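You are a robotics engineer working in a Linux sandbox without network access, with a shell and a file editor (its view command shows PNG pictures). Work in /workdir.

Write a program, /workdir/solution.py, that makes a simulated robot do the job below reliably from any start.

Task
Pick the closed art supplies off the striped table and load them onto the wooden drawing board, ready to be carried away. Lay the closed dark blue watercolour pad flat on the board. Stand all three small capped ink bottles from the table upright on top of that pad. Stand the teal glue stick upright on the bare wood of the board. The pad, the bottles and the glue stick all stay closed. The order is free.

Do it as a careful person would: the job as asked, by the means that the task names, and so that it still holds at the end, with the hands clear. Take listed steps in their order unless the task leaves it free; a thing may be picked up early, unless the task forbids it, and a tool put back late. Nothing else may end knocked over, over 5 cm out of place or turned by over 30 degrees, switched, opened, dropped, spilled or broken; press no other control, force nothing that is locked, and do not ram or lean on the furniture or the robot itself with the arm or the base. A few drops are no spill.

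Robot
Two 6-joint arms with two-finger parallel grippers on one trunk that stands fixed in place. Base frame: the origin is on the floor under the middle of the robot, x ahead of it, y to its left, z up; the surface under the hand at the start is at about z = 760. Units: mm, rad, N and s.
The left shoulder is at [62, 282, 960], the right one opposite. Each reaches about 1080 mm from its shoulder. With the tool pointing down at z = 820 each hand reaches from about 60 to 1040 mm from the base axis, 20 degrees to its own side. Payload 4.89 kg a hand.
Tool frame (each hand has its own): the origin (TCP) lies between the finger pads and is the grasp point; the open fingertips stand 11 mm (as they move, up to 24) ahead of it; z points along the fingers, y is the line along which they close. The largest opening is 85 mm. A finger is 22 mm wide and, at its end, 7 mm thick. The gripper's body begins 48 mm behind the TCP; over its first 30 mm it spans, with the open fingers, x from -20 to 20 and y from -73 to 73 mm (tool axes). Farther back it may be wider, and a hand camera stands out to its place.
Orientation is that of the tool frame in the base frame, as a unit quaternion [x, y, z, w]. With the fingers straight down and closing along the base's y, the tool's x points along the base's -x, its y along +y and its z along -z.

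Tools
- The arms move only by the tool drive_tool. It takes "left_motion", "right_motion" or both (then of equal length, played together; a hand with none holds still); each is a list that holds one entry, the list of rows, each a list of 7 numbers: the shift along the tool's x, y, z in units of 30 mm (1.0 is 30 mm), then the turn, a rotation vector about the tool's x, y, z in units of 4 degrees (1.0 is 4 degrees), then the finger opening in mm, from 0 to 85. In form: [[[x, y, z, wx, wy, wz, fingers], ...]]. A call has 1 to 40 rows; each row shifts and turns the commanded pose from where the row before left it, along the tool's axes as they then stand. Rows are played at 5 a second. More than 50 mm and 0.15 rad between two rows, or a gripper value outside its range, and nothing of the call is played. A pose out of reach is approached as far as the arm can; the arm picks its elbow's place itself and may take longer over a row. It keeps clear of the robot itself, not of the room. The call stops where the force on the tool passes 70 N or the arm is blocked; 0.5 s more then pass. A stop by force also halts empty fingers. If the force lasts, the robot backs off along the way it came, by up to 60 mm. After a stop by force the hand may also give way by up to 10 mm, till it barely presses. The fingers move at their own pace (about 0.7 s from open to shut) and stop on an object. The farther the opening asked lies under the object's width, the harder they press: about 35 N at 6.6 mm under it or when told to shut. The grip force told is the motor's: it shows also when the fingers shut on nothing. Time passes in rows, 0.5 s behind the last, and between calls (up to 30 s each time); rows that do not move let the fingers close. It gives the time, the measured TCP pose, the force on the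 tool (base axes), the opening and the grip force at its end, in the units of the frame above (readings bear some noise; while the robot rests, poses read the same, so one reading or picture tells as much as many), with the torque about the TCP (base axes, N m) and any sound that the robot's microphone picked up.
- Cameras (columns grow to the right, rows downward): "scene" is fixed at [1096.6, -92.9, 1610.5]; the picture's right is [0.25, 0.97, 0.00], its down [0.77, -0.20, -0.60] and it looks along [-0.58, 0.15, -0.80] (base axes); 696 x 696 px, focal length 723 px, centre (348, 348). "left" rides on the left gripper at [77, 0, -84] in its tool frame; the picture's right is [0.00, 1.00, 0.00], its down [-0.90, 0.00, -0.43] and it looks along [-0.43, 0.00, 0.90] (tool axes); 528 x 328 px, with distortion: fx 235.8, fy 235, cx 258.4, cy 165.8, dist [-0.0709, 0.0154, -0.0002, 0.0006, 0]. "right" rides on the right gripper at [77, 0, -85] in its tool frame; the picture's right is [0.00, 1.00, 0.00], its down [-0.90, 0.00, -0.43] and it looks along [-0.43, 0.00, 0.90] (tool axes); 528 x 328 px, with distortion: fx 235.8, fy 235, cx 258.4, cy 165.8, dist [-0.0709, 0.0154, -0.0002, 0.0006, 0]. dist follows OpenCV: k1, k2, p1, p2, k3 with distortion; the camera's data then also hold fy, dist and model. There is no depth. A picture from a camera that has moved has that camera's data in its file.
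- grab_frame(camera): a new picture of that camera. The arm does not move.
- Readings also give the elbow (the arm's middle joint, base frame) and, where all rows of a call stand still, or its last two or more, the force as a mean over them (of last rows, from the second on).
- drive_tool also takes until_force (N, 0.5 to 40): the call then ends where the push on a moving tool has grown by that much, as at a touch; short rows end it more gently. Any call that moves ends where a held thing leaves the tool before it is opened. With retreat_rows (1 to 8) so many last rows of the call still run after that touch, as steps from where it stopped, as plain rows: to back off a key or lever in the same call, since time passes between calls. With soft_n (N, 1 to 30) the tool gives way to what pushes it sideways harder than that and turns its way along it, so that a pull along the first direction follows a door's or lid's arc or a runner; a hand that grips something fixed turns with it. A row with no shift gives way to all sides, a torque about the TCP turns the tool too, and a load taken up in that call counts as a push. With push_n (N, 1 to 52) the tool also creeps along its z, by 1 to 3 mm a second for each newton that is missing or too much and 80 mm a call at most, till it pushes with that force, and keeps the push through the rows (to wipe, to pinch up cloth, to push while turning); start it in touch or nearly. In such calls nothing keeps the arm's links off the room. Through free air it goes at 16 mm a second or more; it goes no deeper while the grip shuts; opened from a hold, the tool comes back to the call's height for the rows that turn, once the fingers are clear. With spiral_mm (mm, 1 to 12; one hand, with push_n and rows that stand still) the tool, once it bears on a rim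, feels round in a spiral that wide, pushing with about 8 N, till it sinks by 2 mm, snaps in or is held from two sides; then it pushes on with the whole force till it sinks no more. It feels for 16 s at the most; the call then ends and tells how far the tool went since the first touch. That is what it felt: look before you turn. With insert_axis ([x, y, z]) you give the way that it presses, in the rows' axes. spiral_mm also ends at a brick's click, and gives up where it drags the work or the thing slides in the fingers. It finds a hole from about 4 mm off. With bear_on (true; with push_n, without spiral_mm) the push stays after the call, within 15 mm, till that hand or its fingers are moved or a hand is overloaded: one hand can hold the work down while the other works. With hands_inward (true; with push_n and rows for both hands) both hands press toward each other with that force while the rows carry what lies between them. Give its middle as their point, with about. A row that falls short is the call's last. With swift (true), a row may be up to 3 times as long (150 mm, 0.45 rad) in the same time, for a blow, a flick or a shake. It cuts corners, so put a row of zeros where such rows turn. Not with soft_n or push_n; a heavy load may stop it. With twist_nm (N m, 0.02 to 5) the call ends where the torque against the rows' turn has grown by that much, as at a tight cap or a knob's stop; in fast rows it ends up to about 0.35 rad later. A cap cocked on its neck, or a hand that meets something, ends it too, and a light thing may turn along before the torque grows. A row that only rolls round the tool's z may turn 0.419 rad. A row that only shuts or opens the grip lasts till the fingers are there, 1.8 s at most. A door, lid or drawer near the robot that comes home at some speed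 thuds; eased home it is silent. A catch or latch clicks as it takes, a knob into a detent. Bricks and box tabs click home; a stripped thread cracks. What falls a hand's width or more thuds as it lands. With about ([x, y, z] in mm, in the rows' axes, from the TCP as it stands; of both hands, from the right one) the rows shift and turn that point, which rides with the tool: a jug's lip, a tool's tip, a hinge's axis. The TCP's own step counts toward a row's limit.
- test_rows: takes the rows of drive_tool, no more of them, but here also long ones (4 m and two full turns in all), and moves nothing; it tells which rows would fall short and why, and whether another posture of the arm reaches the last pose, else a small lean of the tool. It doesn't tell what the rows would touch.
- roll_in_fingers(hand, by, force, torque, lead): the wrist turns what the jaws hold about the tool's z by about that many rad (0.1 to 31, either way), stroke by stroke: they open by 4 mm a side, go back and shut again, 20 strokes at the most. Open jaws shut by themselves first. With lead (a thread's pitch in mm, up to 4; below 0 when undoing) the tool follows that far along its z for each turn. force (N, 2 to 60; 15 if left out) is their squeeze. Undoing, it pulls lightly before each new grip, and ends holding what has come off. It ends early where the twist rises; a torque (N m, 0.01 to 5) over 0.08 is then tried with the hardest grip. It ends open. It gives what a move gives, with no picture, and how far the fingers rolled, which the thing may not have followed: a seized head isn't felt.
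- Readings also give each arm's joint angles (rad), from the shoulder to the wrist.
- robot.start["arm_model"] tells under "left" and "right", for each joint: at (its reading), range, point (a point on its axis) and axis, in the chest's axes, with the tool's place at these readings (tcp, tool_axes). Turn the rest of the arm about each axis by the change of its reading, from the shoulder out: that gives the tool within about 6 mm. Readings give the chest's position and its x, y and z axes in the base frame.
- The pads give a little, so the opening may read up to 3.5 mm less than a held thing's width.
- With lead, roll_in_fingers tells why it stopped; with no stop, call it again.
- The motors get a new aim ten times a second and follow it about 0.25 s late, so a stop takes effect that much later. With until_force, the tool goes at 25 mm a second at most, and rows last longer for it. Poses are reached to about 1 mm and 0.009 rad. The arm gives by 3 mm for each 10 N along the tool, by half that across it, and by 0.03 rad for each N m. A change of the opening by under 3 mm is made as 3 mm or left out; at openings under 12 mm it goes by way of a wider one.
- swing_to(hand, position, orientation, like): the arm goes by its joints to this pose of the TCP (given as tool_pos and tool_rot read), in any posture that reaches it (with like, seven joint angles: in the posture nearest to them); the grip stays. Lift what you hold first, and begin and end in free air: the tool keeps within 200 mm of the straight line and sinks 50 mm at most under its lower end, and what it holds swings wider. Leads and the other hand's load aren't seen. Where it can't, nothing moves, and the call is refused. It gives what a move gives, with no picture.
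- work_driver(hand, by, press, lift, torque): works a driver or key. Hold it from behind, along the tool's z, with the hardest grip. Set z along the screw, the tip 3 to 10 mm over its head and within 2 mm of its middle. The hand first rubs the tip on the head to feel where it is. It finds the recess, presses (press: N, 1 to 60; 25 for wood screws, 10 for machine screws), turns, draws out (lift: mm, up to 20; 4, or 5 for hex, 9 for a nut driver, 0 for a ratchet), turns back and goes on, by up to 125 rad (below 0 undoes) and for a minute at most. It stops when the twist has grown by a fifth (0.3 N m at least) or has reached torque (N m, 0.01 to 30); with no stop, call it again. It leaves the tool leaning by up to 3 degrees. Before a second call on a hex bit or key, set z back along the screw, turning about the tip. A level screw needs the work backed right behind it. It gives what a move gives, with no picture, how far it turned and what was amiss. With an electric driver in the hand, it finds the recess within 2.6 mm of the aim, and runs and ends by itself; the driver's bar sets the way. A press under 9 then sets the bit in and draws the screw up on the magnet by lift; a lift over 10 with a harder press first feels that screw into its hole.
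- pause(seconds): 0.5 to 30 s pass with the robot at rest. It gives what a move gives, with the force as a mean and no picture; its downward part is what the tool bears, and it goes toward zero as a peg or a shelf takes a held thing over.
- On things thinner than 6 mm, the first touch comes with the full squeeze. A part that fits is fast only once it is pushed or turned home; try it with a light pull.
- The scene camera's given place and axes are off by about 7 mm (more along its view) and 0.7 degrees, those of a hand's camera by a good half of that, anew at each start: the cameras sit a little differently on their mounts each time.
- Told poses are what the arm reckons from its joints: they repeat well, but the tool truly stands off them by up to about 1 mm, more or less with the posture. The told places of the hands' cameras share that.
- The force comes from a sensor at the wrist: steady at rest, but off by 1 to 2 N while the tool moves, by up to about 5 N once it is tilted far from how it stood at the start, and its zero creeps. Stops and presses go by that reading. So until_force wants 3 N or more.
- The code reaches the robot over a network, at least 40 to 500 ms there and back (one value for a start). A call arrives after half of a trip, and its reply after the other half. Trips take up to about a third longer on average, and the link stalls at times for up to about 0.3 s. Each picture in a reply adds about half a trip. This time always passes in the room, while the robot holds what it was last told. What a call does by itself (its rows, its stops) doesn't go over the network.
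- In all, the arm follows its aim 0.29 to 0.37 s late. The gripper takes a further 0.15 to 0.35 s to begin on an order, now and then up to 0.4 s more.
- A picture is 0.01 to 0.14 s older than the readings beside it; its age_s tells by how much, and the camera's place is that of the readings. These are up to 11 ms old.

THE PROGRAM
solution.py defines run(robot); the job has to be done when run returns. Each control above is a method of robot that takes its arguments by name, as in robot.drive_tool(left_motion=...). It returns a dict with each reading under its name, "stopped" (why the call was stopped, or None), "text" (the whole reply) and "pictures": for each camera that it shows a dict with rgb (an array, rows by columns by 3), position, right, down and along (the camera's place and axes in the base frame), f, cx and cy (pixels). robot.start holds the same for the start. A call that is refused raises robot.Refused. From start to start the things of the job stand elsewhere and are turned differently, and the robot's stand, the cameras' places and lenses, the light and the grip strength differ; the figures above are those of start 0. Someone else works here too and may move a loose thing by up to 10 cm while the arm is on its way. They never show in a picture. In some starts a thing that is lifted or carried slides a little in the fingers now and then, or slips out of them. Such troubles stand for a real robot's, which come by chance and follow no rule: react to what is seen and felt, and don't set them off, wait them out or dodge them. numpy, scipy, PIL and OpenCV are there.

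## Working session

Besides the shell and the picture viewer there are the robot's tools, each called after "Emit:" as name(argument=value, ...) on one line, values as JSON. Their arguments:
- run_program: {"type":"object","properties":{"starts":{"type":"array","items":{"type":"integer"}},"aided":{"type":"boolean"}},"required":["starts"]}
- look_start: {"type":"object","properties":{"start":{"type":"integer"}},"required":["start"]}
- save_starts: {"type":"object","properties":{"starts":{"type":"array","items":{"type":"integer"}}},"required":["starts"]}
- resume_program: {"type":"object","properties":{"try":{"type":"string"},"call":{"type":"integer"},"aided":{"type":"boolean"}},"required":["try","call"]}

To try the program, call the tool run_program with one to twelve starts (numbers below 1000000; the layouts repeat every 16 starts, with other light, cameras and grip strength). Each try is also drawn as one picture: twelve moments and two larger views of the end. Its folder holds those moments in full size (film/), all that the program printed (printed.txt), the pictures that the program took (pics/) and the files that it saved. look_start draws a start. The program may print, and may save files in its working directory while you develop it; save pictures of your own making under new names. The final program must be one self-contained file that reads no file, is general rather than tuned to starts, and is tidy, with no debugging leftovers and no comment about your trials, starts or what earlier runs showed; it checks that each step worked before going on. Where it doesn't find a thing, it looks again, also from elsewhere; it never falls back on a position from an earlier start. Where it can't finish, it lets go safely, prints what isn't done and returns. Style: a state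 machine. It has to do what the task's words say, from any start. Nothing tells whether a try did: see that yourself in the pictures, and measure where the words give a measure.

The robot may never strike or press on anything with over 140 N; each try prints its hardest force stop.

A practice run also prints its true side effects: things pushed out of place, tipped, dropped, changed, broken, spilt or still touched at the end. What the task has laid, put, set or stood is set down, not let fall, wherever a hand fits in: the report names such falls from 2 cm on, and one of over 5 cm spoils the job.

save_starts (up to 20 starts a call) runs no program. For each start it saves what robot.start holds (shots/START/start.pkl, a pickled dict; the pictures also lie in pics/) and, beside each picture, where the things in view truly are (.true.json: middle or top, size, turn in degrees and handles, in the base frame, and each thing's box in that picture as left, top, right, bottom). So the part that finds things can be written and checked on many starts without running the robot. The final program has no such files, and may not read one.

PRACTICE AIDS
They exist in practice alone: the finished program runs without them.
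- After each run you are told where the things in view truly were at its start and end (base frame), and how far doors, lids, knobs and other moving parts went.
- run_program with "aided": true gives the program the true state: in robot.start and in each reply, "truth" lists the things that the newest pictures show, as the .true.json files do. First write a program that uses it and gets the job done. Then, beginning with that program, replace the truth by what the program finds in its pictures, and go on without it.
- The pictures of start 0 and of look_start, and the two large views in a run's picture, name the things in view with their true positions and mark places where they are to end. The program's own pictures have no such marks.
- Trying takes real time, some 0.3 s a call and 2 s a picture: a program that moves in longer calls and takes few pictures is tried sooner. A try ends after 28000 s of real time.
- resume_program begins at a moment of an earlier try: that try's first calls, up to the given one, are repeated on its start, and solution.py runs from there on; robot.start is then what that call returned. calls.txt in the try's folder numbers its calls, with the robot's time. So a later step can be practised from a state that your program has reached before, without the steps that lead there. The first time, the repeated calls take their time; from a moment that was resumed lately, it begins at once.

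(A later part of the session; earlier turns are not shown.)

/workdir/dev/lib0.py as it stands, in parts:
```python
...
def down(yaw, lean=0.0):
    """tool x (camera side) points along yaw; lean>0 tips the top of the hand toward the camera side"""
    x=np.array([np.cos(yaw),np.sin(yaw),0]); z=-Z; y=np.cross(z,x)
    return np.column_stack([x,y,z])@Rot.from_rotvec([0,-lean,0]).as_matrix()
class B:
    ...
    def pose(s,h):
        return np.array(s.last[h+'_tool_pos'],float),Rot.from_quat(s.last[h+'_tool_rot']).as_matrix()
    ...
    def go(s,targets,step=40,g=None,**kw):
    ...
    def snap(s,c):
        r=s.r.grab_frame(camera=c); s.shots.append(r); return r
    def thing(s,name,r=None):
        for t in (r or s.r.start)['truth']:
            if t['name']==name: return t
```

```bash
cd /workdir; ls runs/002_start0 runs/002_start0/*/; cat runs/002_start0/calls.txt | cut -c1-200; grep -v -E '^(left|right|chest|time)' runs/002_start0/printed.txt | cut -c1-220
```

```text
runs/002_start0:
calls.txt
film
film.png
pics
printed.txt
solution.py

runs/002_start0/film/:
00_0s.png
01_5s.png
02_5s.png
03_6s.png
04_12s.png
05_12s.png
06_17s.png
07_17s.png
08_21s.png
09_23s.png
10_23s.png
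11_25s.png

runs/002_start0/pics/:
000_left.json
000_left.png
000_right.json
000_right.png
000_scene.json
000_scene.png
003_left.json
003_left.png
005_right.json
005_right.png
006_scene.json
006_scene.png
016_left.json
016_left.png
017_right.json
017_right.png
018_scene.json
018_scene.png
020_scene.json
020_scene.png
021_left.json
021_left.png
022_right.json
022_right.png
1 3.3 s drive_tool
2 4.9 s drive_tool
3 5.2 s grab_frame
4 5.7 s grab_frame
5 6.2 s grab_frame
6 8.5 s drive_tool
7 10.6 s drive_tool
8 12.1 s drive_tool
9 13.6 s drive_tool
10 15.0 s drive_tool
11 17.2 s drive_tool
12 19.4 s drive_tool
13 19.7 s grab_frame
14 20.2 s grab_frame
15 20.7 s grab_frame
16 22.9 s drive_tool
17 23.2 s grab_frame
18 23.8 s grab_frame
19 24.3 s grab_frame
<class 'list'> [{'name': 'small watercolour block', 'centre': [515.0, -100.0, 765.0], 'size': [180.0, 130.0, 11.0], 'yaw': 0.0, 'tilt': 0, 'foot_top_z': [760.0, 771.0]}, {'name': 'drawing board', 'centre': [655.0, 258.0,
t 3.3 stopped None []
    left [514.8  24.7 950.4] err [-0.2 -0.3  0.4] 0.2 F [0.2, -0.3, 0.7] w 85.1 0.1 [0.41, 0.27, 0.0, 1.81, 2.16, 1.38, -1.15]
    right [ 515.3 -225.   950.2] err [0.3 0.  0.2] 0.2 F [-0.2, -0.5, -0.2] w 85.1 0.1 [0.02, 0.05, 0.0, 2.06, 2.11, 1.36, -1.55]
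t 4.9 stopped None []
    left [515.4  -6.4 849.9] err [ 0.4  0.6 -0.1] 0.1 F [0.3, -0.8, 0.3] w 85.1 0.0 [0.46, 0.45, 0.0, 1.86, 2.41, 1.38, -1.1]
    right [ 514.2 -192.9  849.5] err [-0.8  0.1 -0.5] 0.2 F [-0.1, -0.3, -0.1] w 85.1 0.0 [0.09, 0.24, 0.0, 2.15, 2.41, 1.36, -1.48]
t 8.5 stopped None []
    left [515.1  -6.9 785. ] err [0.1 0.1 0. ] 0.3 F [0.6, -0.3, -0.2] w 85.1 0.1 [0.46, 0.57, 0.0, 1.89, 2.56, 1.39, -1.1]
    right [ 515.3 -193.3  785.5] err [ 0.3 -0.3  0.5] 0.3 F [0.2, -0.5, 0.0] w 85.1 0.0 [0.09, 0.39, 0.0, 2.19, 2.6, 1.36, -1.48]
t 10.6 stopped stopped in row 7 (left hand): the force on the tool changed by as much as was asked; the commanded pose now lies on the row's line, as far along as the tool got []
    left [515.1  -6.9 773.1] err [ 0.1  0.1 13.1] 0.5 F [0.8, -0.3, 1.9] w 85.1 0.0 [0.46, 0.6, 0.0, 1.89, 2.58, 1.39, -1.1]
t 12.1 stopped None []
    left [515.   -6.7 776.3] err [0.  0.3 0.2] 0.3 F [0.5, -0.9, 0.2] w 85.1 0.0 [0.46, 0.59, 0.0, 1.9, 2.58, 1.38, -1.1]
t 13.6 stopped stopped in row 3 (right hand): the force on the tool changed by as much as was asked; the commanded pose now lies on the row's line, as far along as the tool got []
    right [ 515.3 -193.2  784.8] err [ 0.3 -0.2 24.8] 0.2 F [-1.1, -0.4, 1.3] w 85.1 0.5 [0.09, 0.39, 0.0, 2.19, 2.61, 1.36, -1.48]
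t 15.0 stopped None []
    right [ 515.2 -193.3  787. ] err [ 0.2 -0.3 -0.8] 0.1 F [0.1, -0.3, -0.6] w 85.1 0.1 [0.09, 0.39, 0.0, 2.19, 2.6, 1.36, -1.48]
t 17.2 stopped None []
    left [515.1 -19.2 786.8] err [ 0.1 -0.2  0. ] 0.3 F [0.1, -0.6, 0.1] w 85.1 0.0 [0.48, 0.58, 0.0, 1.87, 2.55, 1.38, -1.08]
    right [ 514.7 -180.6  787.1] err [-0.3  0.4  0.3] 0.1 F [0.0, -0.8, -0.3] w 85.1 0.0 [0.12, 0.39, 0.0, 2.18, 2.6, 1.36, -1.45]
t 19.4 stopped None []
    left [515.3 -30.4 786.7] err [ 0.3 -0.4 -0.1] 0.3 F [-0.1, -0.4, 1.1] w 85.1 0.0 [0.5, 0.6, 0.0, 1.84, 2.53, 1.39, -1.06]
    right [ 515.6 -170.3  787. ] err [ 0.6 -0.3  0.2] 0.5 F [-0.3, -0.7, -0.1] w 85.1 0.0 [0.14, 0.4, 0.0, 2.16, 2.59, 1.37, -1.43]
t 22.9 stopped None []
    left [515.  -48.1 826. ] err [ -0.3 -17.7  -0.7] 0.1 F [0.4, -0.4, 0.1] w 85.1 0.1 [0.53, 0.55, 0.0, 1.78, 2.44, 1.4, -1.03]
    right [ 515.6 -152.3  826.7] err [ 0.  18.  -0.3] 0.0 F [-0.2, -0.6, -0.7] w 85.1 0.2 [0.18, 0.33, 0.0, 2.12, 2.48, 1.37, -1.39]
{'name': 'small watercolour block', 'centre': [595.0, -144.0, 765.0], 'size': [180.0, 130.0, 11.0], 'yaw': -1.0, 'tilt': 0, 'foot_top_z': [760.0, 771.0]}
```

View /workdir/runs/002_start0/film.png

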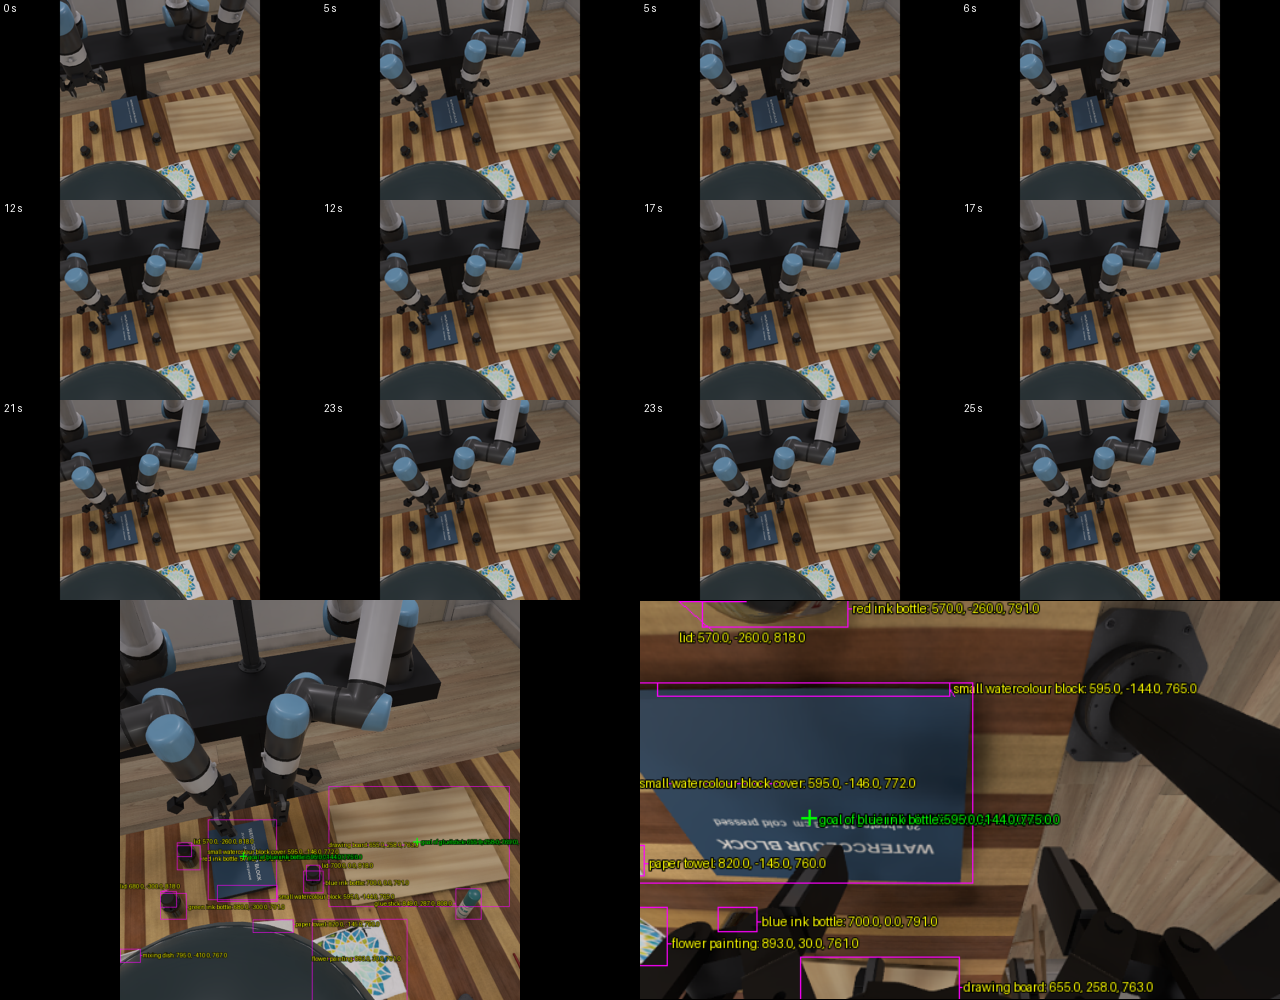

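```bash
cd /workdir; cat > dev/mont.py <<'E'
import sys,cv2,numpy as np
out=sys.argv[1]; cols=int(sys.argv[2]); fs=sys.argv[3:]
ims=[cv2.imread(f) for f in fs]
H=min(i.shape[0] for i in ims)
ims=[cv2.resize(i,(int(i.shape[1]*H/i.shape[0]),H),interpolation=cv2.INTER_AREA) for i in ims]
W=max(i.shape[1] for i in ims)
ims=[cv2.copyMakeBorder(i,0,2,0,W-i.shape[1]+2,0) for i in ims]
for i,f in zip(ims,fs): cv2.putText(i,f.split('/')[-1][:-4],(4,14),0,.45,(0,255,255),1)
while len(ims)%cols: ims.append(np.zeros_like(ims[0]))
cv2.imwrite(out,np.vstack([np.hstack(ims[k:k+cols]) for k in range(0,len(ims),cols)]))
E
python3 dev/mont.py pics/m.png 2 runs/002_start0/pics/{003_left,005_right,016_left,017_right}.png
```

```text
(no output)
```

View /workdir/pics/m.png

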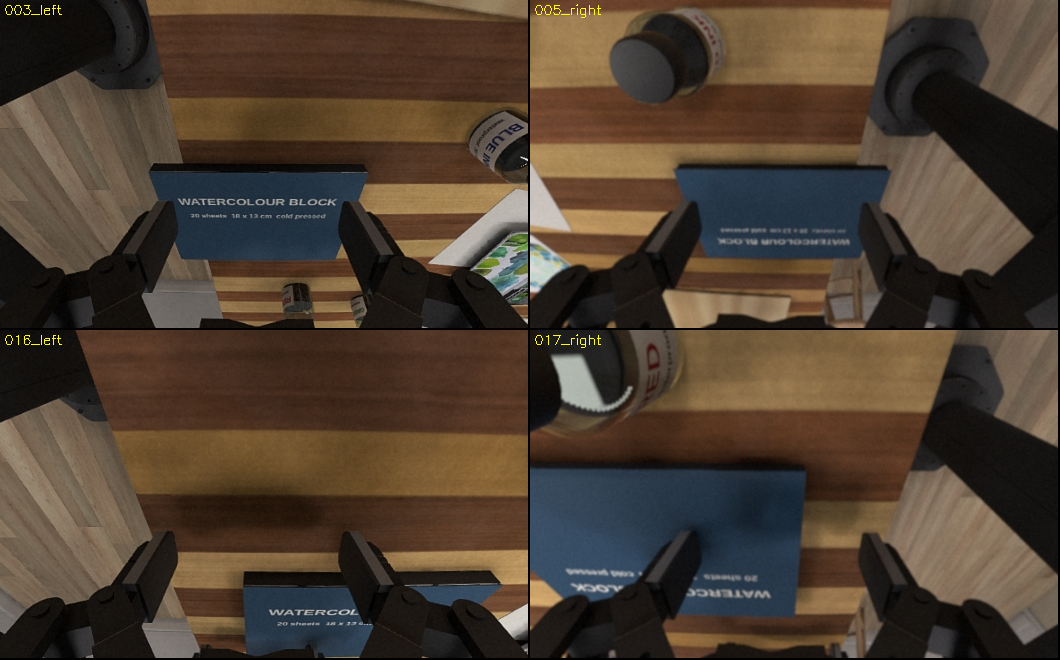

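```bash
cd /workdir/dev && cat > e1.py <<'E'
def run(robot):
    b=B(robot)
    brd=b.thing('drawing board'); pad=b.thing('small watercolour block')
    lean=np.radians(4)
    for attempt in range(3):
        c=np.array(pad['centre'],float); c[2]=0
        yaw=np.radians(pad['yaw'])
        opts=[(yaw+k*np.pi/2,90 if k%2==0 else 66) for k in range(4)]
        a,half=max(opts,key=lambda o:np.sin(o[0]))
        u=np.array([np.cos(a),np.sin(a),0])
        RL=down(a,lean); RR=down(a+np.pi,lean)
        def both(c,d,z): return {'left':(c+u*d+Z*z,RL),'right':(c-u*d+Z*z,RR)}
        b.go(both(c,half+24,900))
        b.go(both(c,half+24,830),step=20)
        b.go(both(c,half+24,774),step=10,until_force=5)
        r=b.snap('left'); p2=b.thing('small watercolour block',r) or b.thing('small watercolour block',b.snap('right'))
        if np.linalg.norm(np.array(p2['centre'])-pad['centre'])<4: break
        pad=p2; print('moved',pad)
        b.go(both(c,half+24,900))
    z=773.5
    r=b.go(both(c,half+5,z),step=3,until_force=8)
    T={h:b.pose(h) for h in('left','right')}
    r=b.go({h:(p,R) for h,(p,R) in T.items()},step=8,hands_inward=True,push_n=15)
    T={h:b.pose(h) for h in('left','right')}
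    r=b.go({h:(p+Z*40,R) for h,(p,R) in T.items()},step=8,hands_inward=True,push_n=15); print(r['text'])
    r=b.snap('left'); print(b.thing('small watercolour block',r))
    T={h:b.pose(h) for h in('left','right')}
    r=b.go({h:(p+Z*50,R) for h,(p,R) in T.items()},step=10); 
    d=np.array(brd['centre'])-c; d[2]=0
    T={h:b.pose(h) for h in('left','right')}
    r=b.go({h:(p+d,R) for h,(p,R) in T.items()},step=20); 
    r=b.snap('left'); print(b.thing('small watercolour block',r))
    b.snap('scene')
    T={h:b.pose(h) for h in('left','right')}
    r=b.go({h:(p-Z*70,R) for h,(p,R) in T.items()},step=10); 
    T={h:b.pose(h) for h in('left','right')}
    r=b.go({h:(p-Z*20,R) for h,(p,R) in T.items()},step=2,until_force=4); 
    T={h:b.pose(h) for h in('left','right')}
    r=b.go({h:(p+u*(12 if h=='left' else -12)+Z,R) for h,(p,R) in T.items()},step=3); 
    T={h:b.pose(h) for h in('left','right')}
    r=b.go({h:(p+Z*100,R) for h,(p,R) in T.items()},step=20); 
    r=b.snap('left'); print(b.thing('small watercolour block',r))
E
cat lib0.py e1.py > ../solution.py
```

```text
(no output)
```

Emit:
run_program(starts=[0], aided=true)

```text
start 0: the program ran to its end; ended at 41 s after 22 calls; force stops 0; side effects: none; picture: runs/003_start0/film.png
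truly, at the start (base frame, mm): small watercolour block middle [515.0, -100.0, 765.0], turned 0.0 degrees; drawing board middle [655.0, 258.0, 763.0], turned 85.0 degrees; red ink bottle middle [570.0, -260.0, 791.0], turned -90.0 degrees; green ink bottle middle [680.0, -300.0, 791.0], turned -90.0 degrees; blue ink bottle middle [700.0, 0.0, 791.0], turned -90.0 degrees; glue stick middle [849.0, 287.0, 808.0], turned 36.0 degrees; lid middle [570.0, -260.0, 818.0], turned -90.0 degrees; lid middle [680.0, -300.0, 818.0], turned -90.0 degrees; small watercolour block cover middle [515.0, -102.0, 772.0], turned to -0.0 degrees (shut 0.0, open 180.0); lid middle [700.0, 0.0, 818.0], turned -90.0 degrees; mixing flap middle [840.0, -215.0, 772.0], turned to 180.0 degrees (shut 0.0, open 180.0); paper towel middle [820.0, -145.0, 760.0], its own corners [[767.0, -64.0, 761.0], [740.0, -201.0, 760.0], [873.0, -227.0, 760.0], [899.0, -89.0, 761.0]], 0% lying open; mixing dish middle [795.0, -410.0, 767.0], turned -87.0 degrees; bright gold pan middle [911.0, -205.0, 767.0], turned -90.0 degrees; silver pan middle [910.0, -221.0, 767.0], turned -90.0 degrees; pale gold pan middle [911.0, -189.0, 767.0], turned -90.0 degrees
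truly, at the end (base frame, mm): small watercolour block middle [625.0, 153.0, 771.0], turned 0.0 degrees; drawing board middle [655.0, 258.0, 763.0], turned 85.0 degrees; red ink bottle middle [570.0, -260.0, 791.0], turned -90.0 degrees; green ink bottle middle [680.0, -300.0, 791.0], turned -90.0 degrees; blue ink bottle middle [700.0, 0.0, 791.0], turned -90.0 degrees; glue stick middle [849.0, 287.0, 808.0], turned 36.0 degrees; small watercolour block cover middle [625.0, 151.0, 778.0], turned to -0.0 degrees (shut 0.0, open 180.0); lid middle [700.0, 0.0, 818.0], turned -90.0 degrees; flower painting middle [893.0, 30.0, 761.0], its own corners [[814.0, 112.0, 762.0], [825.0, -57.0, 763.0], [970.0, -50.0, 762.0], [964.0, 115.0, 762.0]], 0% lying open; blank sheet middle [825.0, 590.0, 760.0], its own corners [[745.0, 667.0, 761.0], [756.0, 502.0, 761.0], [906.0, 513.0, 761.0], [894.0, 677.0, 761.0]], 0% lying open; paper towel middle [820.0, -145.0, 760.0], its own corners [[767.0, -64.0, 761.0], [740.0, -201.0, 760.0], [873.0, -227.0, 760.0], [899.0, -89.0, 761.0]], 0% lying open; kneaded eraser middle [1014.0, 208.0, 766.0]; round brush middle [1050.0, 344.0, 764.0], turned -2.0 degrees; sketching pencil middle [1040.0, 453.0, 764.0], turned 4.0 degrees; mop brush middle [1050.0, 387.0, 766.0], turned 3.0 degrees; lid middle [570.0, -260.0, 818.0], turned -90.0 degrees
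truly, parts that move: small watercolour block cover turns from 0 (shut) to 180 (open) degrees: -0 at the start, -0 to 13.4 on the way, -0 at the end; mixing flap turns from 0 (shut) to 180 (open) degrees: 180 at the start, 180 to 180 on the way, 180 at the end
nts allow a turn about the tool's z of: [1.92, -4.014]
right joints allow a turn about the tool's z of: [4.538, -1.571]
chest position: [0.0, 0.2, 960.1]
chest axes: [[1.0, 0.0, 0.0], [0.0, 1.0, 0.0], [0.0, 0.0, 1.0]]
{'name': 'small watercolour block', 'centre': [553.0, -134.0, 792.0], 'size': [180.0, 130.0, 11.0], 'yaw': 1.0, 'tilt': 10, 'foot_top_z': [775.0, 809.0]}
t 25.5 stopped None []
    left [551.8 -58.5 862.1] err [0.1 0.4 0.4] 0.2 F [0.0, 14.4, -3.0] w 85.1 0.1 [0.56, 0.59, 0.0, 1.56, 2.17, 1.52, -1.0]
    right [ 554.4 -215.7  864.1] err [-0.1 -0.3 -0.2] 0.1 F [0.6, -14.4, 0.0] w 85.1 0.1 [0.11, 0.29, 0.0, 2.01, 2.31, 1.51, -1.48]
t 30.7 stopped None []
    left [653.6 333.  858.6] err [-0.2 -3.5 -3.5] 1.0 F [0.3, -0.6, -0.6] w 85.1 0.0 [-0.11, 0.43, 0.0, 1.82, 2.23, 1.5, -1.66]
    right [655.9 184.1 865.9] err [-0.5  4.8  1.8] 0.4 F [-0.2, -0.4, -0.5] w 85.1 0.0 [0.62, 0.96, 0.0, 0.87, 1.87, 1.51, -0.97]
{'name': 'small watercolour block', 'centre': [625.0, 153.0, 771.0], 'size': [180.0, 130.0, 11.0], 'yaw': 0.0, 'tilt': 0, 'foot_top_z': [766.0, 777.0]}
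t 34.1 stopped None []
    left [653.8 332.3 788.4] err [ 0.2 -0.7 -0.2] 0.2 F [0.5, 0.0, -0.5] w 85.1 0.1 [-0.11, 0.55, 0.0, 1.86, 2.4, 1.5, -1.66]
    right [655.9 183.7 795.5] err [ 0.  -0.4 -0.4] 0.0 F [0.1, 0.1, 0.4] w 85.1 0.1 [0.62, 1.02, 0.0, 0.93, 2.0, 1.51, -0.97]
t 36.3 stopped stopped in row 7 (right hand): the force on the tool changed by as much as was asked; the commanded pose now lies on the row's line, as far along as the tool got []
    left [653.8 332.2 779.3] err [ 0.  -0.1 10.9] 0.0 F [0.6, 0.0, 0.4] w 85.1 0.0 [-0.11, 0.56, 0.0, 1.87, 2.42, 1.5, -1.66]
    right [656.1 184.6 789.6] err [ 0.2  0.9 14.1] 0.2 F [0.4, 0.1, 1.1] w 85.1 0.5 [0.62, 1.03, 0.0, 0.93, 2.0, 1.52, -0.97]
t 38.3 stopped None []
    left [653.3 344.3 780.6] err [-0.3  0.1  0.3] 0.0 F [0.4, -1.0, -0.5] w 85.1 0.0 [-0.13, 0.56, 0.0, 1.87, 2.42, 1.5, -1.68]
    right [656.6 172.2 790.4] err [ 0.3 -0.4 -0.2] 0.2 F [-0.3, 0.1, -0.6] w 85.1 0.0 [0.6, 1.01, 0.0, 0.98, 2.02, 1.51, -0.98]
t 40.3 stopped None []
    left [653.1 344.2 881.5] err [-0.2 -0.1  0.9] 0.1 F [0.4, -0.2, -0.1] w 85.1 0.1 [-0.13, 0.39, 0.0, 1.8, 2.18, 1.5, -1.68]
    right [656.  172.2 890.3] err [-0.6  0.  -0.1] 0.1 F [0.0, 0.0, -0.2] w 85.1 0.2 [0.61, 0.92, 0.0, 0.89, 1.84, 1.51, -0.98]
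{'name': 'small watercolour block', 'centre': [625.0, 153.0, 771.0], 'size': [180.0, 130.0, 11.0], 'yaw': 0.0, 'tilt': 0, 'foot_top_z': [766.0, 777.0]}
```

```bash
cd /workdir; grep -v -E '^(left|right|chest|time)' runs/003_start0/printed.txt | cut -c1-150 | head -42; ls runs/003_start0/pics/*.png; python3 dev/mont.py pics/m.png 2 $(ls runs/003_start0/pics/0*left.png | tail -4)
```

```text
t 3.3 stopped None []
    left [514.7 -10.5 899.8] err [-0.3 -0.5 -0.2] 0.1 F [0.6, 0.1, 0.2] w 85.1 0.1 [0.52, 0.41, 0.0, 1.73, 2.17, 1.51, -1.05]
    right [ 515.2 -189.6  900.3] err [0.2 0.4 0.3] 0.2 F [0.0, -0.3, 0.0] w 85.1 0.1 [0.17, 0.17, 0.0, 2.05, 2.24, 1.5, -1.4]
t 5.1 stopped None []
    left [515.3  -9.8 830.3] err [0.3 0.2 0.3] 0.1 F [0.4, -0.4, 0.6] w 85.1 0.2 [0.52, 0.51, 0.0, 1.79, 2.34, 1.51, -1.05]
    right [ 513.7 -190.5  829.3] err [-1.3 -0.5 -0.7] 0.1 F [0.3, -0.1, 0.1] w 85.1 0.0 [0.17, 0.3, 0.0, 2.13, 2.44, 1.5, -1.4]
t 8.3 stopped stopped in row 6 (right hand): the force on the tool changed by as much as was asked; the commanded pose now lies on the row's line, as 
    left [515.3  -9.8 783.4] err [0.3 0.2 9.4] 0.1 F [0.9, 0.1, -0.9] w 85.1 0.1 [0.52, 0.59, 0.0, 1.81, 2.44, 1.51, -1.05]
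    right [ 515.2 -189.6  783.5] err [0.2 0.4 9.5] 0.1 F [-0.4, 0.3, 1.4] w 85.1 0.3 [0.17, 0.41, 0.0, 2.15, 2.57, 1.51, -1.4]
moved {'name': 'small watercolour block', 'centre': [553.0, -137.0, 765.0], 'size': [180.0, 130.0, 11.0], 'yaw': 1.0, 'tilt': 0, 'foot_top_z': [760.0,
t 10.4 stopped None []
    left [514.4  -9.6 899.9] err [-0.6  0.4 -0.1] 0.6 F [-0.1, 0.7, -0.4] w 85.1 0.0 [0.52, 0.41, 0.0, 1.74, 2.18, 1.51, -1.06]
    right [ 515.2 -190.5  900. ] err [ 0.2 -0.5  0. ] 0.5 F [-0.1, -0.2, -0.3] w 85.1 0.1 [0.16, 0.17, 0.0, 2.05, 2.23, 1.5, -1.41]
t 11.8 stopped None []
    left [551.4 -47.6 899.8] err [-0.  -0.6 -0.2] 0.3 F [0.9, -0.1, -0.8] w 85.1 0.0 [0.54, 0.52, 0.0, 1.56, 2.11, 1.51, -1.01]
    right [ 554.8 -227.4  900.3] err [ 0.2 -0.4  0.3] 0.3 F [-0.1, -0.2, -0.1] w 85.1 0.1 [0.08, 0.22, 0.0, 1.99, 2.21, 1.5, -1.51]
t 13.7 stopped None []
    left [551.8 -47.  830.1] err [0.4 0.  0.1] 0.2 F [0.3, -0.3, 0.5] w 85.1 0.0 [0.54, 0.61, 0.0, 1.62, 2.27, 1.51, -1.01]
    right [ 554.5 -227.1  829.6] err [-0.1 -0.1 -0.4] 0.5 F [0.3, -0.1, 0.2] w 85.1 0.0 [0.09, 0.34, 0.0, 2.06, 2.41, 1.51, -1.5]
t 16.9 stopped None []
    left [551.2 -47.3 773.7] err [-0.2 -0.3 -0.3] 0.2 F [0.8, 0.3, 0.1] w 85.1 0.0 [0.54, 0.7, 0.0, 1.65, 2.39, 1.51, -1.01]
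    right [ 555.  -227.1  774.3] err [ 0.4 -0.1  0.3] 0.3 F [0.1, -0.1, -0.1] w 85.1 0.0 [0.08, 0.46, 0.0, 2.09, 2.55, 1.5, -1.51]
t 19.7 stopped stopped in row 7 (left hand): the force on the tool changed by as much as was asked; the commanded pose now lies on the row's line, as 
    left [551.7 -59.  774.3] err [-0.1  7.   0.8] 0.3 F [1.0, 1.1, 0.9] w 85.1 0.1 [0.56, 0.71, 0.0, 1.62, 2.36, 1.51, -1.0]
    right [ 554.3 -215.4  773.8] err [ 0.1 -7.4  0.3] 0.2 F [0.2, -2.0, 0.1] w 85.1 0.4 [0.11, 0.47, 0.0, 2.08, 2.55, 1.5, -1.48]
t 21.0 stopped None []
    left [551.9 -59.2 774.3] err [ 0.2 -0.2  0. ] 0.2 F [-0.9, 9.7, 2.1] w 85.1 0.3 [0.56, 0.71, 0.0, 1.61, 2.35, 1.52, -1.0]
    right [ 554.4 -215.3  773.9] err [0.1 0.1 0.1] 0.2 F [0.8, -10.6, -0.1] w 85.1 0.0 [0.11, 0.47, 0.0, 2.08, 2.55, 1.51, -1.48]
t 23.0 stopped None []
    left [551.7 -58.9 811.7] err [-0.2  0.3 -2.6] 0.5 F [0.9, 13.8, -2.4] w 85.1 0.1 [0.56, 0.66, 0.0, 1.59, 2.28, 1.52, -1.0]
    right [ 554.5 -215.4  814.3] err [ 0.1 -0.1  0.4] 0.2 F [-0.2, -14.0, -0.5] w 85.1 0.4 [0.11, 0.38, 0.0, 2.05, 2.44, 1.51, -1.48]
{'name': 'small watercolour block', 'centre': [553.0, -134.0, 792.0], 'size': [180.0, 130.0, 11.0], 'yaw': 1.0, 'tilt': 10, 'foot_top_z': [775.0, 809.
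t 25.5 stopped None []
    left [551.8 -58.5 862.1] err [0.1 0.4 0.4] 0.2 F [0.0, 14.4, -3.0] w 85.1 0.1 [0.56, 0.59, 0.0, 1.56, 2.17, 1.52, -1.0]
    right [ 554.4 -215.7  864.1] err [-0.1 -0.3 -0.2] 0.1 F [0.6, -14.4, 0.0] w 85.1 0.1 [0.11, 0.29, 0.0, 2.01, 2.31, 1.51, -1.48]
t 30.7 stopped None []
    left [653.6 333.  858.6] err [-0.2 -3.5 -3.5] 1.0 F [0.3, -0.6, -0.6] w 85.1 0.0 [-0.11, 0.43, 0.0, 1.82, 2.23, 1.5, -1.66]
    right [655.9 184.1 865.9] err [-0.5  4.8  1.8] 0.4 F [-0.2, -0.4, -0.5] w 85.1 0.0 [0.62, 0.96, 0.0, 0.87, 1.87, 1.51, -0.97]
{'name': 'small watercolour block', 'centre': [625.0, 153.0, 771.0], 'size': [180.0, 130.0, 11.0], 'yaw': 0.0, 'tilt': 0, 'foot_top_z': [766.0, 777.0]
t 34.1 stopped None []
    left [653.8 332.3 788.4] err [ 0.2 -0.7 -0.2] 0.2 F [0.5, 0.0, -0.5] w 85.1 0.1 [-0.11, 0.55, 0.0, 1.86, 2.4, 1.5, -1.66]
    right [655.9 183.7 795.5] err [ 0.  -0.4 -0.4] 0.0 F [0.1, 0.1, 0.4] w 85.1 0.1 [0.62, 1.02, 0.0, 0.93, 2.0, 1.51, -0.97]
runs/003_start0/pics/000_left.png
runs/003_start0/pics/000_right.png
runs/003_start0/pics/000_scene.png
runs/003_start0/pics/005_left.png
runs/003_start0/pics/012_left.png
runs/003_start0/pics/017_left.png
runs/003_start0/pics/021_left.png
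runs/003_start0/pics/022_scene.png
runs/003_start0/pics/028_left.png
```

View /workdir/pics/m.png

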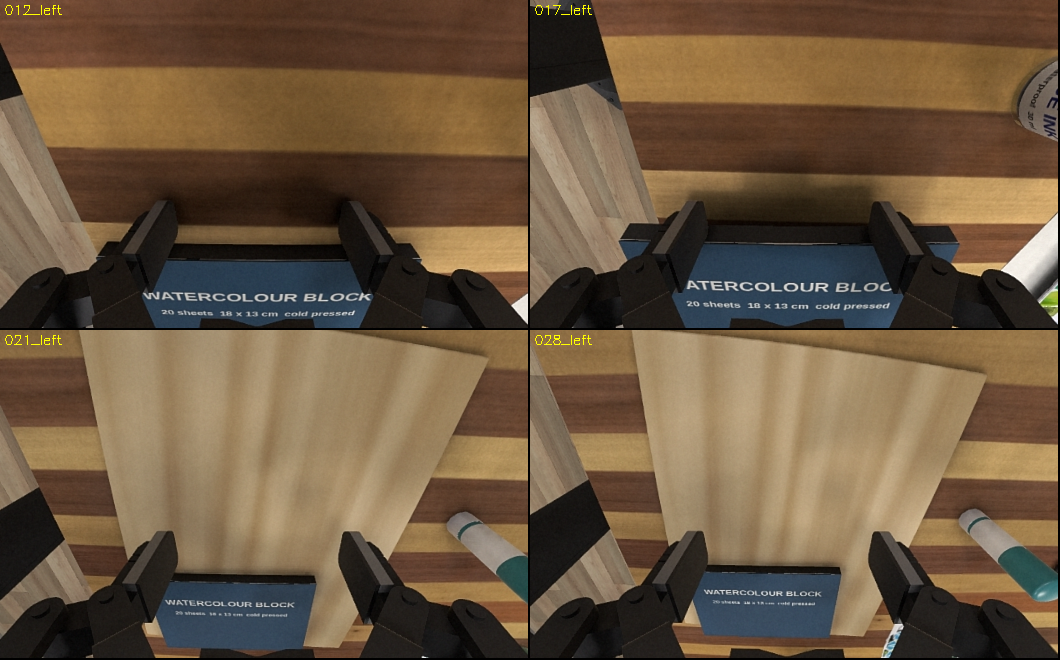

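```bash
cd /workdir/dev && cat > e1.py <<'E'
def run(robot):
    b=B(robot); b.show=lambda t:None
    def look():
        r=b.snap('left'); p=b.thing('small watercolour block',r); cv=b.thing('small watercolour block cover',r)
        if p is None:
            r=b.snap('right'); p=b.thing('small watercolour block',r); cv=b.thing('small watercolour block cover',r)
        return p,cv
    pad=b.thing('small watercolour block')
    def shift(d,**kw):
        T={h:b.pose(h) for h in('left','right')}
        return b.go({h:(p+(d[h] if isinstance(d,dict) else d),R) for h,(p,R) in T.items()},**kw)
    for deg in (4,10,15):
        lean=np.radians(deg)
        z=761+11*np.cos(lean)+11*np.sin(lean)+0.3
        for attempt in range(3):
            c=np.array(pad['centre'],float); c[2]=0
            yaw=np.radians(pad['yaw'])
            opts=[(yaw+k*np.pi/2,90 if k%2==0 else 66) for k in range(4)]
            a,half=max(opts,key=lambda o:np.sin(o[0]))
            u=np.array([np.cos(a),np.sin(a),0])
            RL=down(a,lean); RR=down(a+np.pi,lean)
            def both(c,d,z): return {'left':(c+u*d+Z*z,RL),'right':(c-u*d+Z*z,RR)}
            b.go(both(c,half+24,850))
            b.go(both(c,half+24,z),step=10,until_force=5)
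            p2,cv=look()
            if np.linalg.norm(np.array(p2['centre'])-pad['centre'])<4: break
            pad=p2; print('moved',pad)
            b.go(both(c,half+24,900))
        r=b.go(both(c,half+5,z),step=3,until_force=8)
        shift(0*Z,hands_inward=True,push_n=20)
        r=shift(0*Z,hands_inward=True,push_n=20)
        gap=(b.pose('left')[0]-b.pose('right')[0])@u
        print('lean',deg,'half',half,'tip gap',gap-2*(11*np.cos(lean)+11*np.sin(lean)),b.pose('left')[0],b.pose('right')[0],r['left_force'],r['right_force'])
        r=shift(Z*30,step=6,hands_inward=True,push_n=20)
        p,cv=look(); print('  up',r['left_force'],r['right_force'],p['centre'],p['tilt'],cv and cv['now'])
        r=shift(-Z*30,step=6,hands_inward=True,push_n=20)
        shift({'left':u*12,'right':-u*12},step=4)
        shift(Z*60)
        pad,cv=look(); print('  down',pad['centre'],pad['yaw'])
E
cat lib0.py e1.py > ../solution.py
```

```text
(no output)
```

Emit:
run_program(starts=[1,6], aided=true)

```text
start 1: the program ran to its end; ended at 54 s after 36 calls; force stops 0; side effects: none; picture: runs/004_start1/film.png
truly, at the start (base frame, mm): small watercolour block middle [465.0, -69.0, 765.0], turned 100.0 degrees; drawing board middle [541.0, 288.0, 763.0], turned 86.0 degrees; red ink bottle middle [520.0, -260.0, 791.0], turned -90.0 degrees; green ink bottle middle [630.0, -300.0, 791.0], turned -90.0 degrees; blue ink bottle middle [650.0, 0.0, 791.0], turned -90.0 degrees; glue stick middle [782.0, 174.0, 808.0], turned 10.0 degrees; lid middle [630.0, -300.0, 818.0], turned -90.0 degrees; lid middle [650.0, 0.0, 818.0], turned -90.0 degrees; lid middle [520.0, -260.0, 818.0], turned -90.0 degrees; flower painting middle [843.0, 30.0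, 761.0], its own corners [[764.0, 112.0, 762.0], [775.0, -57.0, 763.0], [920.0, -50.0, 762.0], [914.0, 115.0, 762.0]], 0% lying open; mixing dish middle [745.0, -410.0, 767.0], turned -87.0 degrees; mixing flap middle [790.0, -215.0, 772.0], turned to 180.0 degrees (shut 0.0, open 180.0); small watercolour block cover middle [466.0, -69.0, 772.0], turned to -0.0 degrees (shut 0.0, open 180.0); paper towel middle [770.0, -145.0, 760.0], its own corners [[717.0, -64.0, 761.0], [690.0, -201.0, 760.0], [823.0, -227.0, 760.0], [849.0, -89.0, 761.0]], 0% lying open; kneaded eraser middle [964.0, 208.0, 766.0]; pearl green pan middle [860.0, -253.0, 767.0], turned -90.0 degrees
truly, at the end (base frame, mm): small watercolour block middle [465.0, -69.0, 765.0], turned 100.0 degrees; drawing board middle [541.0, 288.0, 763.0], turned 86.0 degrees; red ink bottle middle [520.0, -260.0, 791.0], turned -90.0 degrees; green ink bottle middle [630.0, -300.0, 791.0], turned -90.0 degrees; blue ink bottle middle [650.0, 0.0, 791.0], turned -90.0 degrees; glue stick middle [782.0, 174.0, 808.0], turned 10.0 degrees; lid middle [520.0, -260.0, 818.0], turned -90.0 degrees; small watercolour block cover middle [467.0, -68.0, 772.0], turned to -0.0 degrees (shut 0.0, open 180.0); lid middle [630.0, -300.0, 818.0], turned -90.0 degrees; lid middle [650.0, 0.0, 818.0], turned -90.0 degrees; paper towel middle [770.0, -145.0, 760.0], its own corners [[717.0, -64.0, 761.0], [690.0, -201.0, 760.0], [823.0, -227.0, 760.0], [849.0, -89.0, 761.0]], 0% lying open; mixing flap middle [790.0, -215.0, 772.0], turned to 180.0 degrees (shut 0.0, open 180.0); mixing dish middle [745.0, -410.0, 767.0], turned -87.0 degrees; pearl pink pan middle [861.0, -173.0, 767.0], turned -90.0 degrees; pale gold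 pan middle [861.0, -189.0, 767.0], turned -90.0 degrees; deep gold pan middle [861.0, -157.0, 767.0], turned -90.0 degrees
truly, parts that move: mixing flap turns from 0 (shut) to 180 (open) degrees: 180 at the start, 180 to 180 on the way, 180 at the end; small watercolour block cover turns from 0 (shut) to 180 (open) degrees: -0 at the start, -0 to -0 on the way, -0 at the end
lean 4 half 90 tip gap 179.57555011046398 [447.9  31.  773.1] [ 483.  -169.   773.3] [-4.1, 18.2, 1.7] [2.4, -18.3, -0.4]
  up [-2.6, 18.5, -1.3] [2.1, -18.9, -1.7] [465.0, -69.0, 794.0] 0 -0.0
  down [465.0, -69.0, 765.0] 100.0
lean 10 half 90 tip gap 179.10558537772715 [447.3  31.5 773.9] [ 483.3 -169.9  773.6] [-3.9, 18.6, 0.9] [3.6, -17.8, -1.3]
  up [-2.5, 18.6, -2.2] [2.7, -18.6, -1.8] [465.0, -69.0, 795.0] 0 -0.0
  down [465.0, -69.0, 765.0] 100.0
lean 15 half 90 tip gap 178.95650026520354 [447.6  32.8 774.2] [ 483.2 -170.   774.8] [-2.4, 18.9, 0.2] [1.8, -18.6, -0.6]
  up [-2.3, 19.3, -2.0] [1.9, -20.2, -0.9] [465.0, -68.0, 795.0] 0 -0.0
  down [465.0, -69.0, 765.0] 100.0

start 6: the program ran to its end; ended at 49 s after 36 calls; force stops 0; side effects: none; picture: runs/004_start6/film.png
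truly, at the start (base frame, mm): small watercolour block middle [498.0, -98.0, 765.0], turned 176.0 degrees; drawing board middle [597.0, 287.0, 763.0], turned -100.0 degrees; red ink bottle middle [520.0, -210.0, 791.0], turned -90.0 degrees; green ink bottle middle [630.0, -250.0, 791.0], turned -90.0 degrees; blue ink bottle middle [650.0, 50.0, 791.0], turned -90.0 degrees; glue stick middle [868.0, 232.0, 808.0], turned -132.0 degrees; lid middle [520.0, -210.0, 818.0], turned -90.0 degrees; lid middle [650.0, 50.0, 818.0], turned -90.0 degrees; lid middle [630.0, -250.0, 818.0], turned -90.0 degrees; small watercolour block cover middle [498.0, -97.0, 772.0], turned to -0.0 degrees (shut 0.0, open 180.0); mixing flap middle [790.0, -165.0, 772.0], turned to 180.0 degrees (shut 0.0, open 180.0); paper towel middle [770.0, -95.0, 760.0], its own corners [[717.0, -14.0, 761.0], [690.0, -151.0, 760.0], [823.0, -177.0, 760.0], [849.0, -39.0, 761.0]], 0% lying open; flower painting middle [843.0, 80.0, 761.0], its own corners [[764.0, 162.0, 762.0], [775.0, -7.0, 763.0], [920.0, 0.0, 762.0], [914.0, 165.0, 762.0]], 0% lying open
truly, at the end (base frame, mm): small watercolour block middle [498.0, -98.0, 765.0], turned 176.0 degrees; drawing board middle [597.0, 287.0, 763.0], turned -100.0 degrees; red ink bottle middle [514.0, -213.0, 791.0], turned -89.0 degrees; green ink bottle middle [630.0, -250.0, 791.0], turned -90.0 degrees; blue ink bottle middle [650.0, 50.0, 791.0], turned -90.0 degrees; glue stick middle [868.0, 232.0, 808.0], turned -132.0 degrees; small watercolour block cover middle [498.0, -97.0, 772.0], turned to -0.0 degrees (shut 0.0, open 180.0); lid middle [514.0, -213.0, 818.0], turned -89.0 degrees; lid middle [630.0, -250.0, 818.0], turned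 -90.0 degrees; lid middle [650.0, 50.0, 818.0], turned -90.0 degrees; paper towel middle [770.0, -95.0, 760.0], its own corners [[717.0, -14.0, 761.0], [690.0, -151.0, 760.0], [823.0, -177.0, 760.0], [849.0, -39.0, 761.0]], 0% lying open; mixing flap middle [790.0, -165.0, 772.0], turned to 180.0 degrees (shut 0.0, open 180.0); mixing dish middle [745.0, -360.0, 767.0], turned -87.0 degrees; bronze pan middle [861.0, -75.0, 767.0], turned -90.0 degrees; copper pan middle [861.0, -91.0, 767.0], turned -90.0 degrees; deep gold pan middle [861.0, -107.0, 767.0], turned -90.0 degrees
truly, parts that move: small watercolour block cover turns from 0 (shut) to 180 (open) degrees: -0 at the start, -0 to -0 on the way, -0 at the end; mixing flap turns from 0 (shut) to 180 (open) degrees: 180 at the start, 180 to 180 on the way, 180 at the end
lean 4 half 66 tip gap 109.54443314721217 [503.  -31.7 783.3] [ 493.7 -164.4  783.1] [0.1, 2.1, 3.5] [-0.4, -2.1, 2.5]
  up [0.6, 6.5, -0.3] [0.0, -6.6, -0.2] [498.0, -98.0, 765.0] 0 -0.0
  down [498.0, -98.0, 765.0] 176.0
lean 10 half 66 tip gap 107.5373568585738 [502.7 -30.2 783.1] [ 492.  -162.8  783. ] [1.6, 3.6, 4.2] [0.9, -2.0, 4.1]
  up [0.5, -0.3, -0.4] [0.4, 0.3, -0.3] [498.0, -98.0, 765.0] 0 -0.0
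  down [498.0, -98.0, 765.0] 176.0
lean 15 half 66 tip gap 117.5091328566414 [503.3 -26.2 784.2] [ 493.2 -170.3  786.4] [-0.6, 0.3, -0.3] [1.7, 0.0, 3.6]
  up [0.6, 0.2, -0.2] [1.1, 0.6, -0.4] [498.0, -98.0, 765.0] 0 -0.0
  down [498.0, -98.0, 765.0] 176.0
```

```bash
cd /workdir/dev && cat > e2.py <<'E'
def run(robot):
    b=B(robot)
    seen={}
    def snap(c):
        r=b.snap(c)
        for t in r['truth']: seen[t['name']]=t
    b.go({'left':([560,250,1100],down(np.pi,np.radians(45))),'right':([560,-200,1100],down(np.pi,np.radians(45)))})
    snap('left');snap('right')
    b.go({'left':([700,250,1100],down(np.pi,np.radians(70))),'right':([700,-200,1100],down(np.pi,np.radians(70)))})
    snap('left');snap('right')
    b.go({'left':([800,200,1050],down(np.pi,np.radians(0))),'right':([780,-400,1050],down(np.pi,np.radians(0)))})
    snap('left');snap('right')
    b.go({'left':([900,200,1000],down(np.pi,np.radians(10)))},g=0)
    snap('left')
    for t in seen.values():
        if 'pan' not in t['name']: print({k:v for k,v in t.items() if k in('name','centre','size','foot_top_z','yaw')})
E
cat lib0.py e2.py > ../solution.py
```

```text
(no output)
```

Emit:
run_program(starts=[10], aided=true)

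```text
start 10: the program ran to its end; ended at 11 s after 11 calls; force stops 0; side effects: none; picture: runs/005_start10/film.png
truly, at the start (base frame, mm): small watercolour block middle [561.0, -68.0, 765.0], turned -9.0 degrees; drawing board middle [581.0, 389.0, 763.0], turned 93.0 degrees; red ink bottle middle [570.0, -260.0, 791.0], turned -90.0 degrees; green ink bottle middle [680.0, -300.0, 791.0], turned -90.0 degrees; blue ink bottle middle [700.0, 0.0, 791.0], turned -90.0 degrees; glue stick middle [1068.0, 211.0, 808.0], turned -47.0 degrees; lid middle [570.0, -260.0, 818.0], turned -90.0 degrees; lid middle [680.0, -300.0, 818.0], turned -90.0 degrees; small watercolour block cover middle [561.0, -70.0, 772.0], turned to -0.0 degrees (shut 0.0, open 180.0); lid middle [700.0, 0.0, 818.0], turned -90.0 degrees; paper towel middle [820.0, -145.0, 760.0], its own corners [[767.0, -64.0, 761.0], [740.0, -201.0, 760.0], [873.0, -227.0, 760.0], [899.0, -89.0, 761.0]], 0% lying open; mixing flap middle [840.0, -215.0, 772.0], turned to 180.0 degrees (shut 0.0, open 180.0); mixing dish middle [795.0, -410.0, 767.0], turned -87.0 degrees; bright gold pan middle [911.0, -205.0, 767.0], turned -90.0 degrees; pale gold pan middle [911.0, -189.0, 767.0], turned -90.0 degrees; silver pan middle [910.0, -221.0, 767.0], turned -90.0 degrees
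truly, at the end (base frame, mm): small watercolour block middle [561.0, -68.0, 765.0], turned -9.0 degrees; drawing board middle [581.0, 389.0, 763.0], turned 93.0 degrees; red ink bottle middle [570.0, -260.0, 791.0], turned -90.0 degrees; green ink bottle middle [680.0, -300.0, 791.0], turned -90.0 degrees; blue ink bottle middle [700.0, 0.0, 791.0], turned -90.0 degrees; glue stick middle [1068.0, 211.0, 808.0], turned -47.0 degrees; kneaded eraser middle [1014.0, 208.0, 766.0]; lid middle [680.0, -300.0, 818.0], turned -90.0 degrees; mixing dish middle [795.0, -410.0, 767.0], turned -87.0 degrees; flower painting middle [893.0, 30.0, 761.0], its own corners [[814.0, 112.0, 762.0], [825.0, -57.0, 763.0], [970.0, -50.0, 762.0], [964.0, 115.0, 762.0]], 0% lying open; rinsing jar middle [1045.0, 11.0, 820.0], turned -86.0 degrees; round brush middle [1050.0, 344.0, 764.0], turned -2.0 degrees; clean water jar middle [1150.0, 170.0, 815.0], turned -102.0 degrees; sponge middle [940.0, -400.0, 776.0]; measuring jug middle [795.0, -640.0, 832.0], turned -98.0 degrees; lid middle [700.0, 0.0, 818.0], turned -90.0 degrees
truly, parts that move: small watercolour block cover turns from 0 (shut) to 180 (open) degrees: -0 at the start, -0 to -0 on the way, -0 at the end; mixing flap turns from 0 (shut) to 180 (open) degrees: 180 at the start, 180 to 180 on the way, 180 at the end
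 699.8 -199.5 1098.8] err [-0.2  0.5 -1.2] 0.4 F [-0.4, -0.1, -2.1] w 85.3 0.0 [0.2, 0.32, 0.0, 2.03, 3.56, 1.75, 0.07]
t 7.8 stopped None []
    left [ 799.7  201.3 1050.9] err [-0.3  1.3  0.9] 0.5 F [0.0, -0.1, 0.0] w 85.3 0.2 [0.11, 0.68, 0.0, 0.89, 1.58, 1.57, 0.12]
    right [ 778.9 -399.3 1051.6] err [-1.1  0.7  1.6] 0.5 F [-0.2, 0.5, -0.1] w 85.3 0.1 [-0.16, 0.53, 0.0, 1.13, 1.66, 1.57, -0.16]
t 11.1 stopped None []
    left [900.8 199.6 999.8] err [ 0.8 -0.4 -0.2] 0.3 F [-1.1, 0.0, 0.0] w 0.0 31.3 [0.11, 0.88, 0.0, 0.72, 1.77, 1.59, 0.11]
{'name': 'small watercolour block', 'centre': [561.0, -68.0, 765.0], 'size': [180.0, 130.0, 11.0], 'yaw': -9.0, 'foot_top_z': [760.0, 771.0]}
{'name': 'drawing board', 'centre': [581.0, 389.0, 763.0], 'size': [360.0, 270.0, 6.0], 'yaw': 93.0, 'foot_top_z': [760.0, 766.0]}
{'name': 'red ink bottle', 'centre': [570.0, -260.0, 791.0], 'size': [42.0, 42.0, 62.0], 'yaw': -90.0, 'foot_top_z': [760.0, 822.0]}
{'name': 'green ink bottle', 'centre': [680.0, -300.0, 791.0], 'size': [42.0, 42.0, 62.0], 'yaw': -90.0, 'foot_top_z': [760.0, 822.0]}
{'name': 'blue ink bottle', 'centre': [700.0, 0.0, 791.0], 'size': [42.0, 42.0, 62.0], 'yaw': -90.0, 'foot_top_z': [760.0, 822.0]}
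{'name': 'glue stick', 'centre': [1068.0, 211.0, 808.0], 'size': [25.0, 24.0, 97.0], 'yaw': -47.0, 'foot_top_z': [760.0, 857.0]}
{'name': 'lid', 'centre': [700.0, 0.0, 818.0], 'size': [28.0, 28.0, 14.0], 'yaw': -90.0, 'foot_top_z': [811.0, 824.0]}
{'name': 'small watercolour block cover', 'centre': [561.0, -70.0, 772.0]}
{'name': 'paper towel', 'centre': [820.0, -145.0, 760.0]}
{'name': 'mixing flap', 'centre': [840.0, -215.0, 772.0]}
{'name': 'mixing dish', 'centre': [795.0, -410.0, 767.0], 'size': [120.0, 85.0, 14.0], 'yaw': -87.0, 'foot_top_z': [760.0, 774.0]}
{'name': 'flower painting', 'centre': [893.0, 30.0, 761.0]}
{'name': 'sponge', 'centre': [940.0, -400.0, 776.0]}
{'name': 'measuring jug', 'centre': [795.0, -640.0, 832.0], 'size': [173.0, 120.0, 145.0], 'yaw': -98.0, 'foot_top_z': [760.0, 905.0]}
{'name': 'kneaded eraser', 'centre': [1014.0, 208.0, 766.0]}
{'name': 'rinsing jar', 'centre': [1045.0, 11.0, 820.0], 'size': [106.0, 106.0, 120.0], 'yaw': -86.0, 'foot_top_z': [760.0, 880.0]}
{'name': 'round brush', 'centre': [1050.0, 344.0, 764.0], 'size': [195.0, 8.0, 8.0], 'yaw': -2.0, 'foot_top_z': [757.0, 771.0]}
{'name': 'clean water jar', 'centre': [1150.0, 170.0, 815.0], 'size': [84.0, 84.0, 110.0], 'yaw': -102.0, 'foot_top_z': [760.0, 870.0]}
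```

```bash
cd /workdir; python3 dev/mont.py pics/m.png 3 $(ls runs/005_start10/pics/*.png | tail -7)
```

```text
(no output)
```

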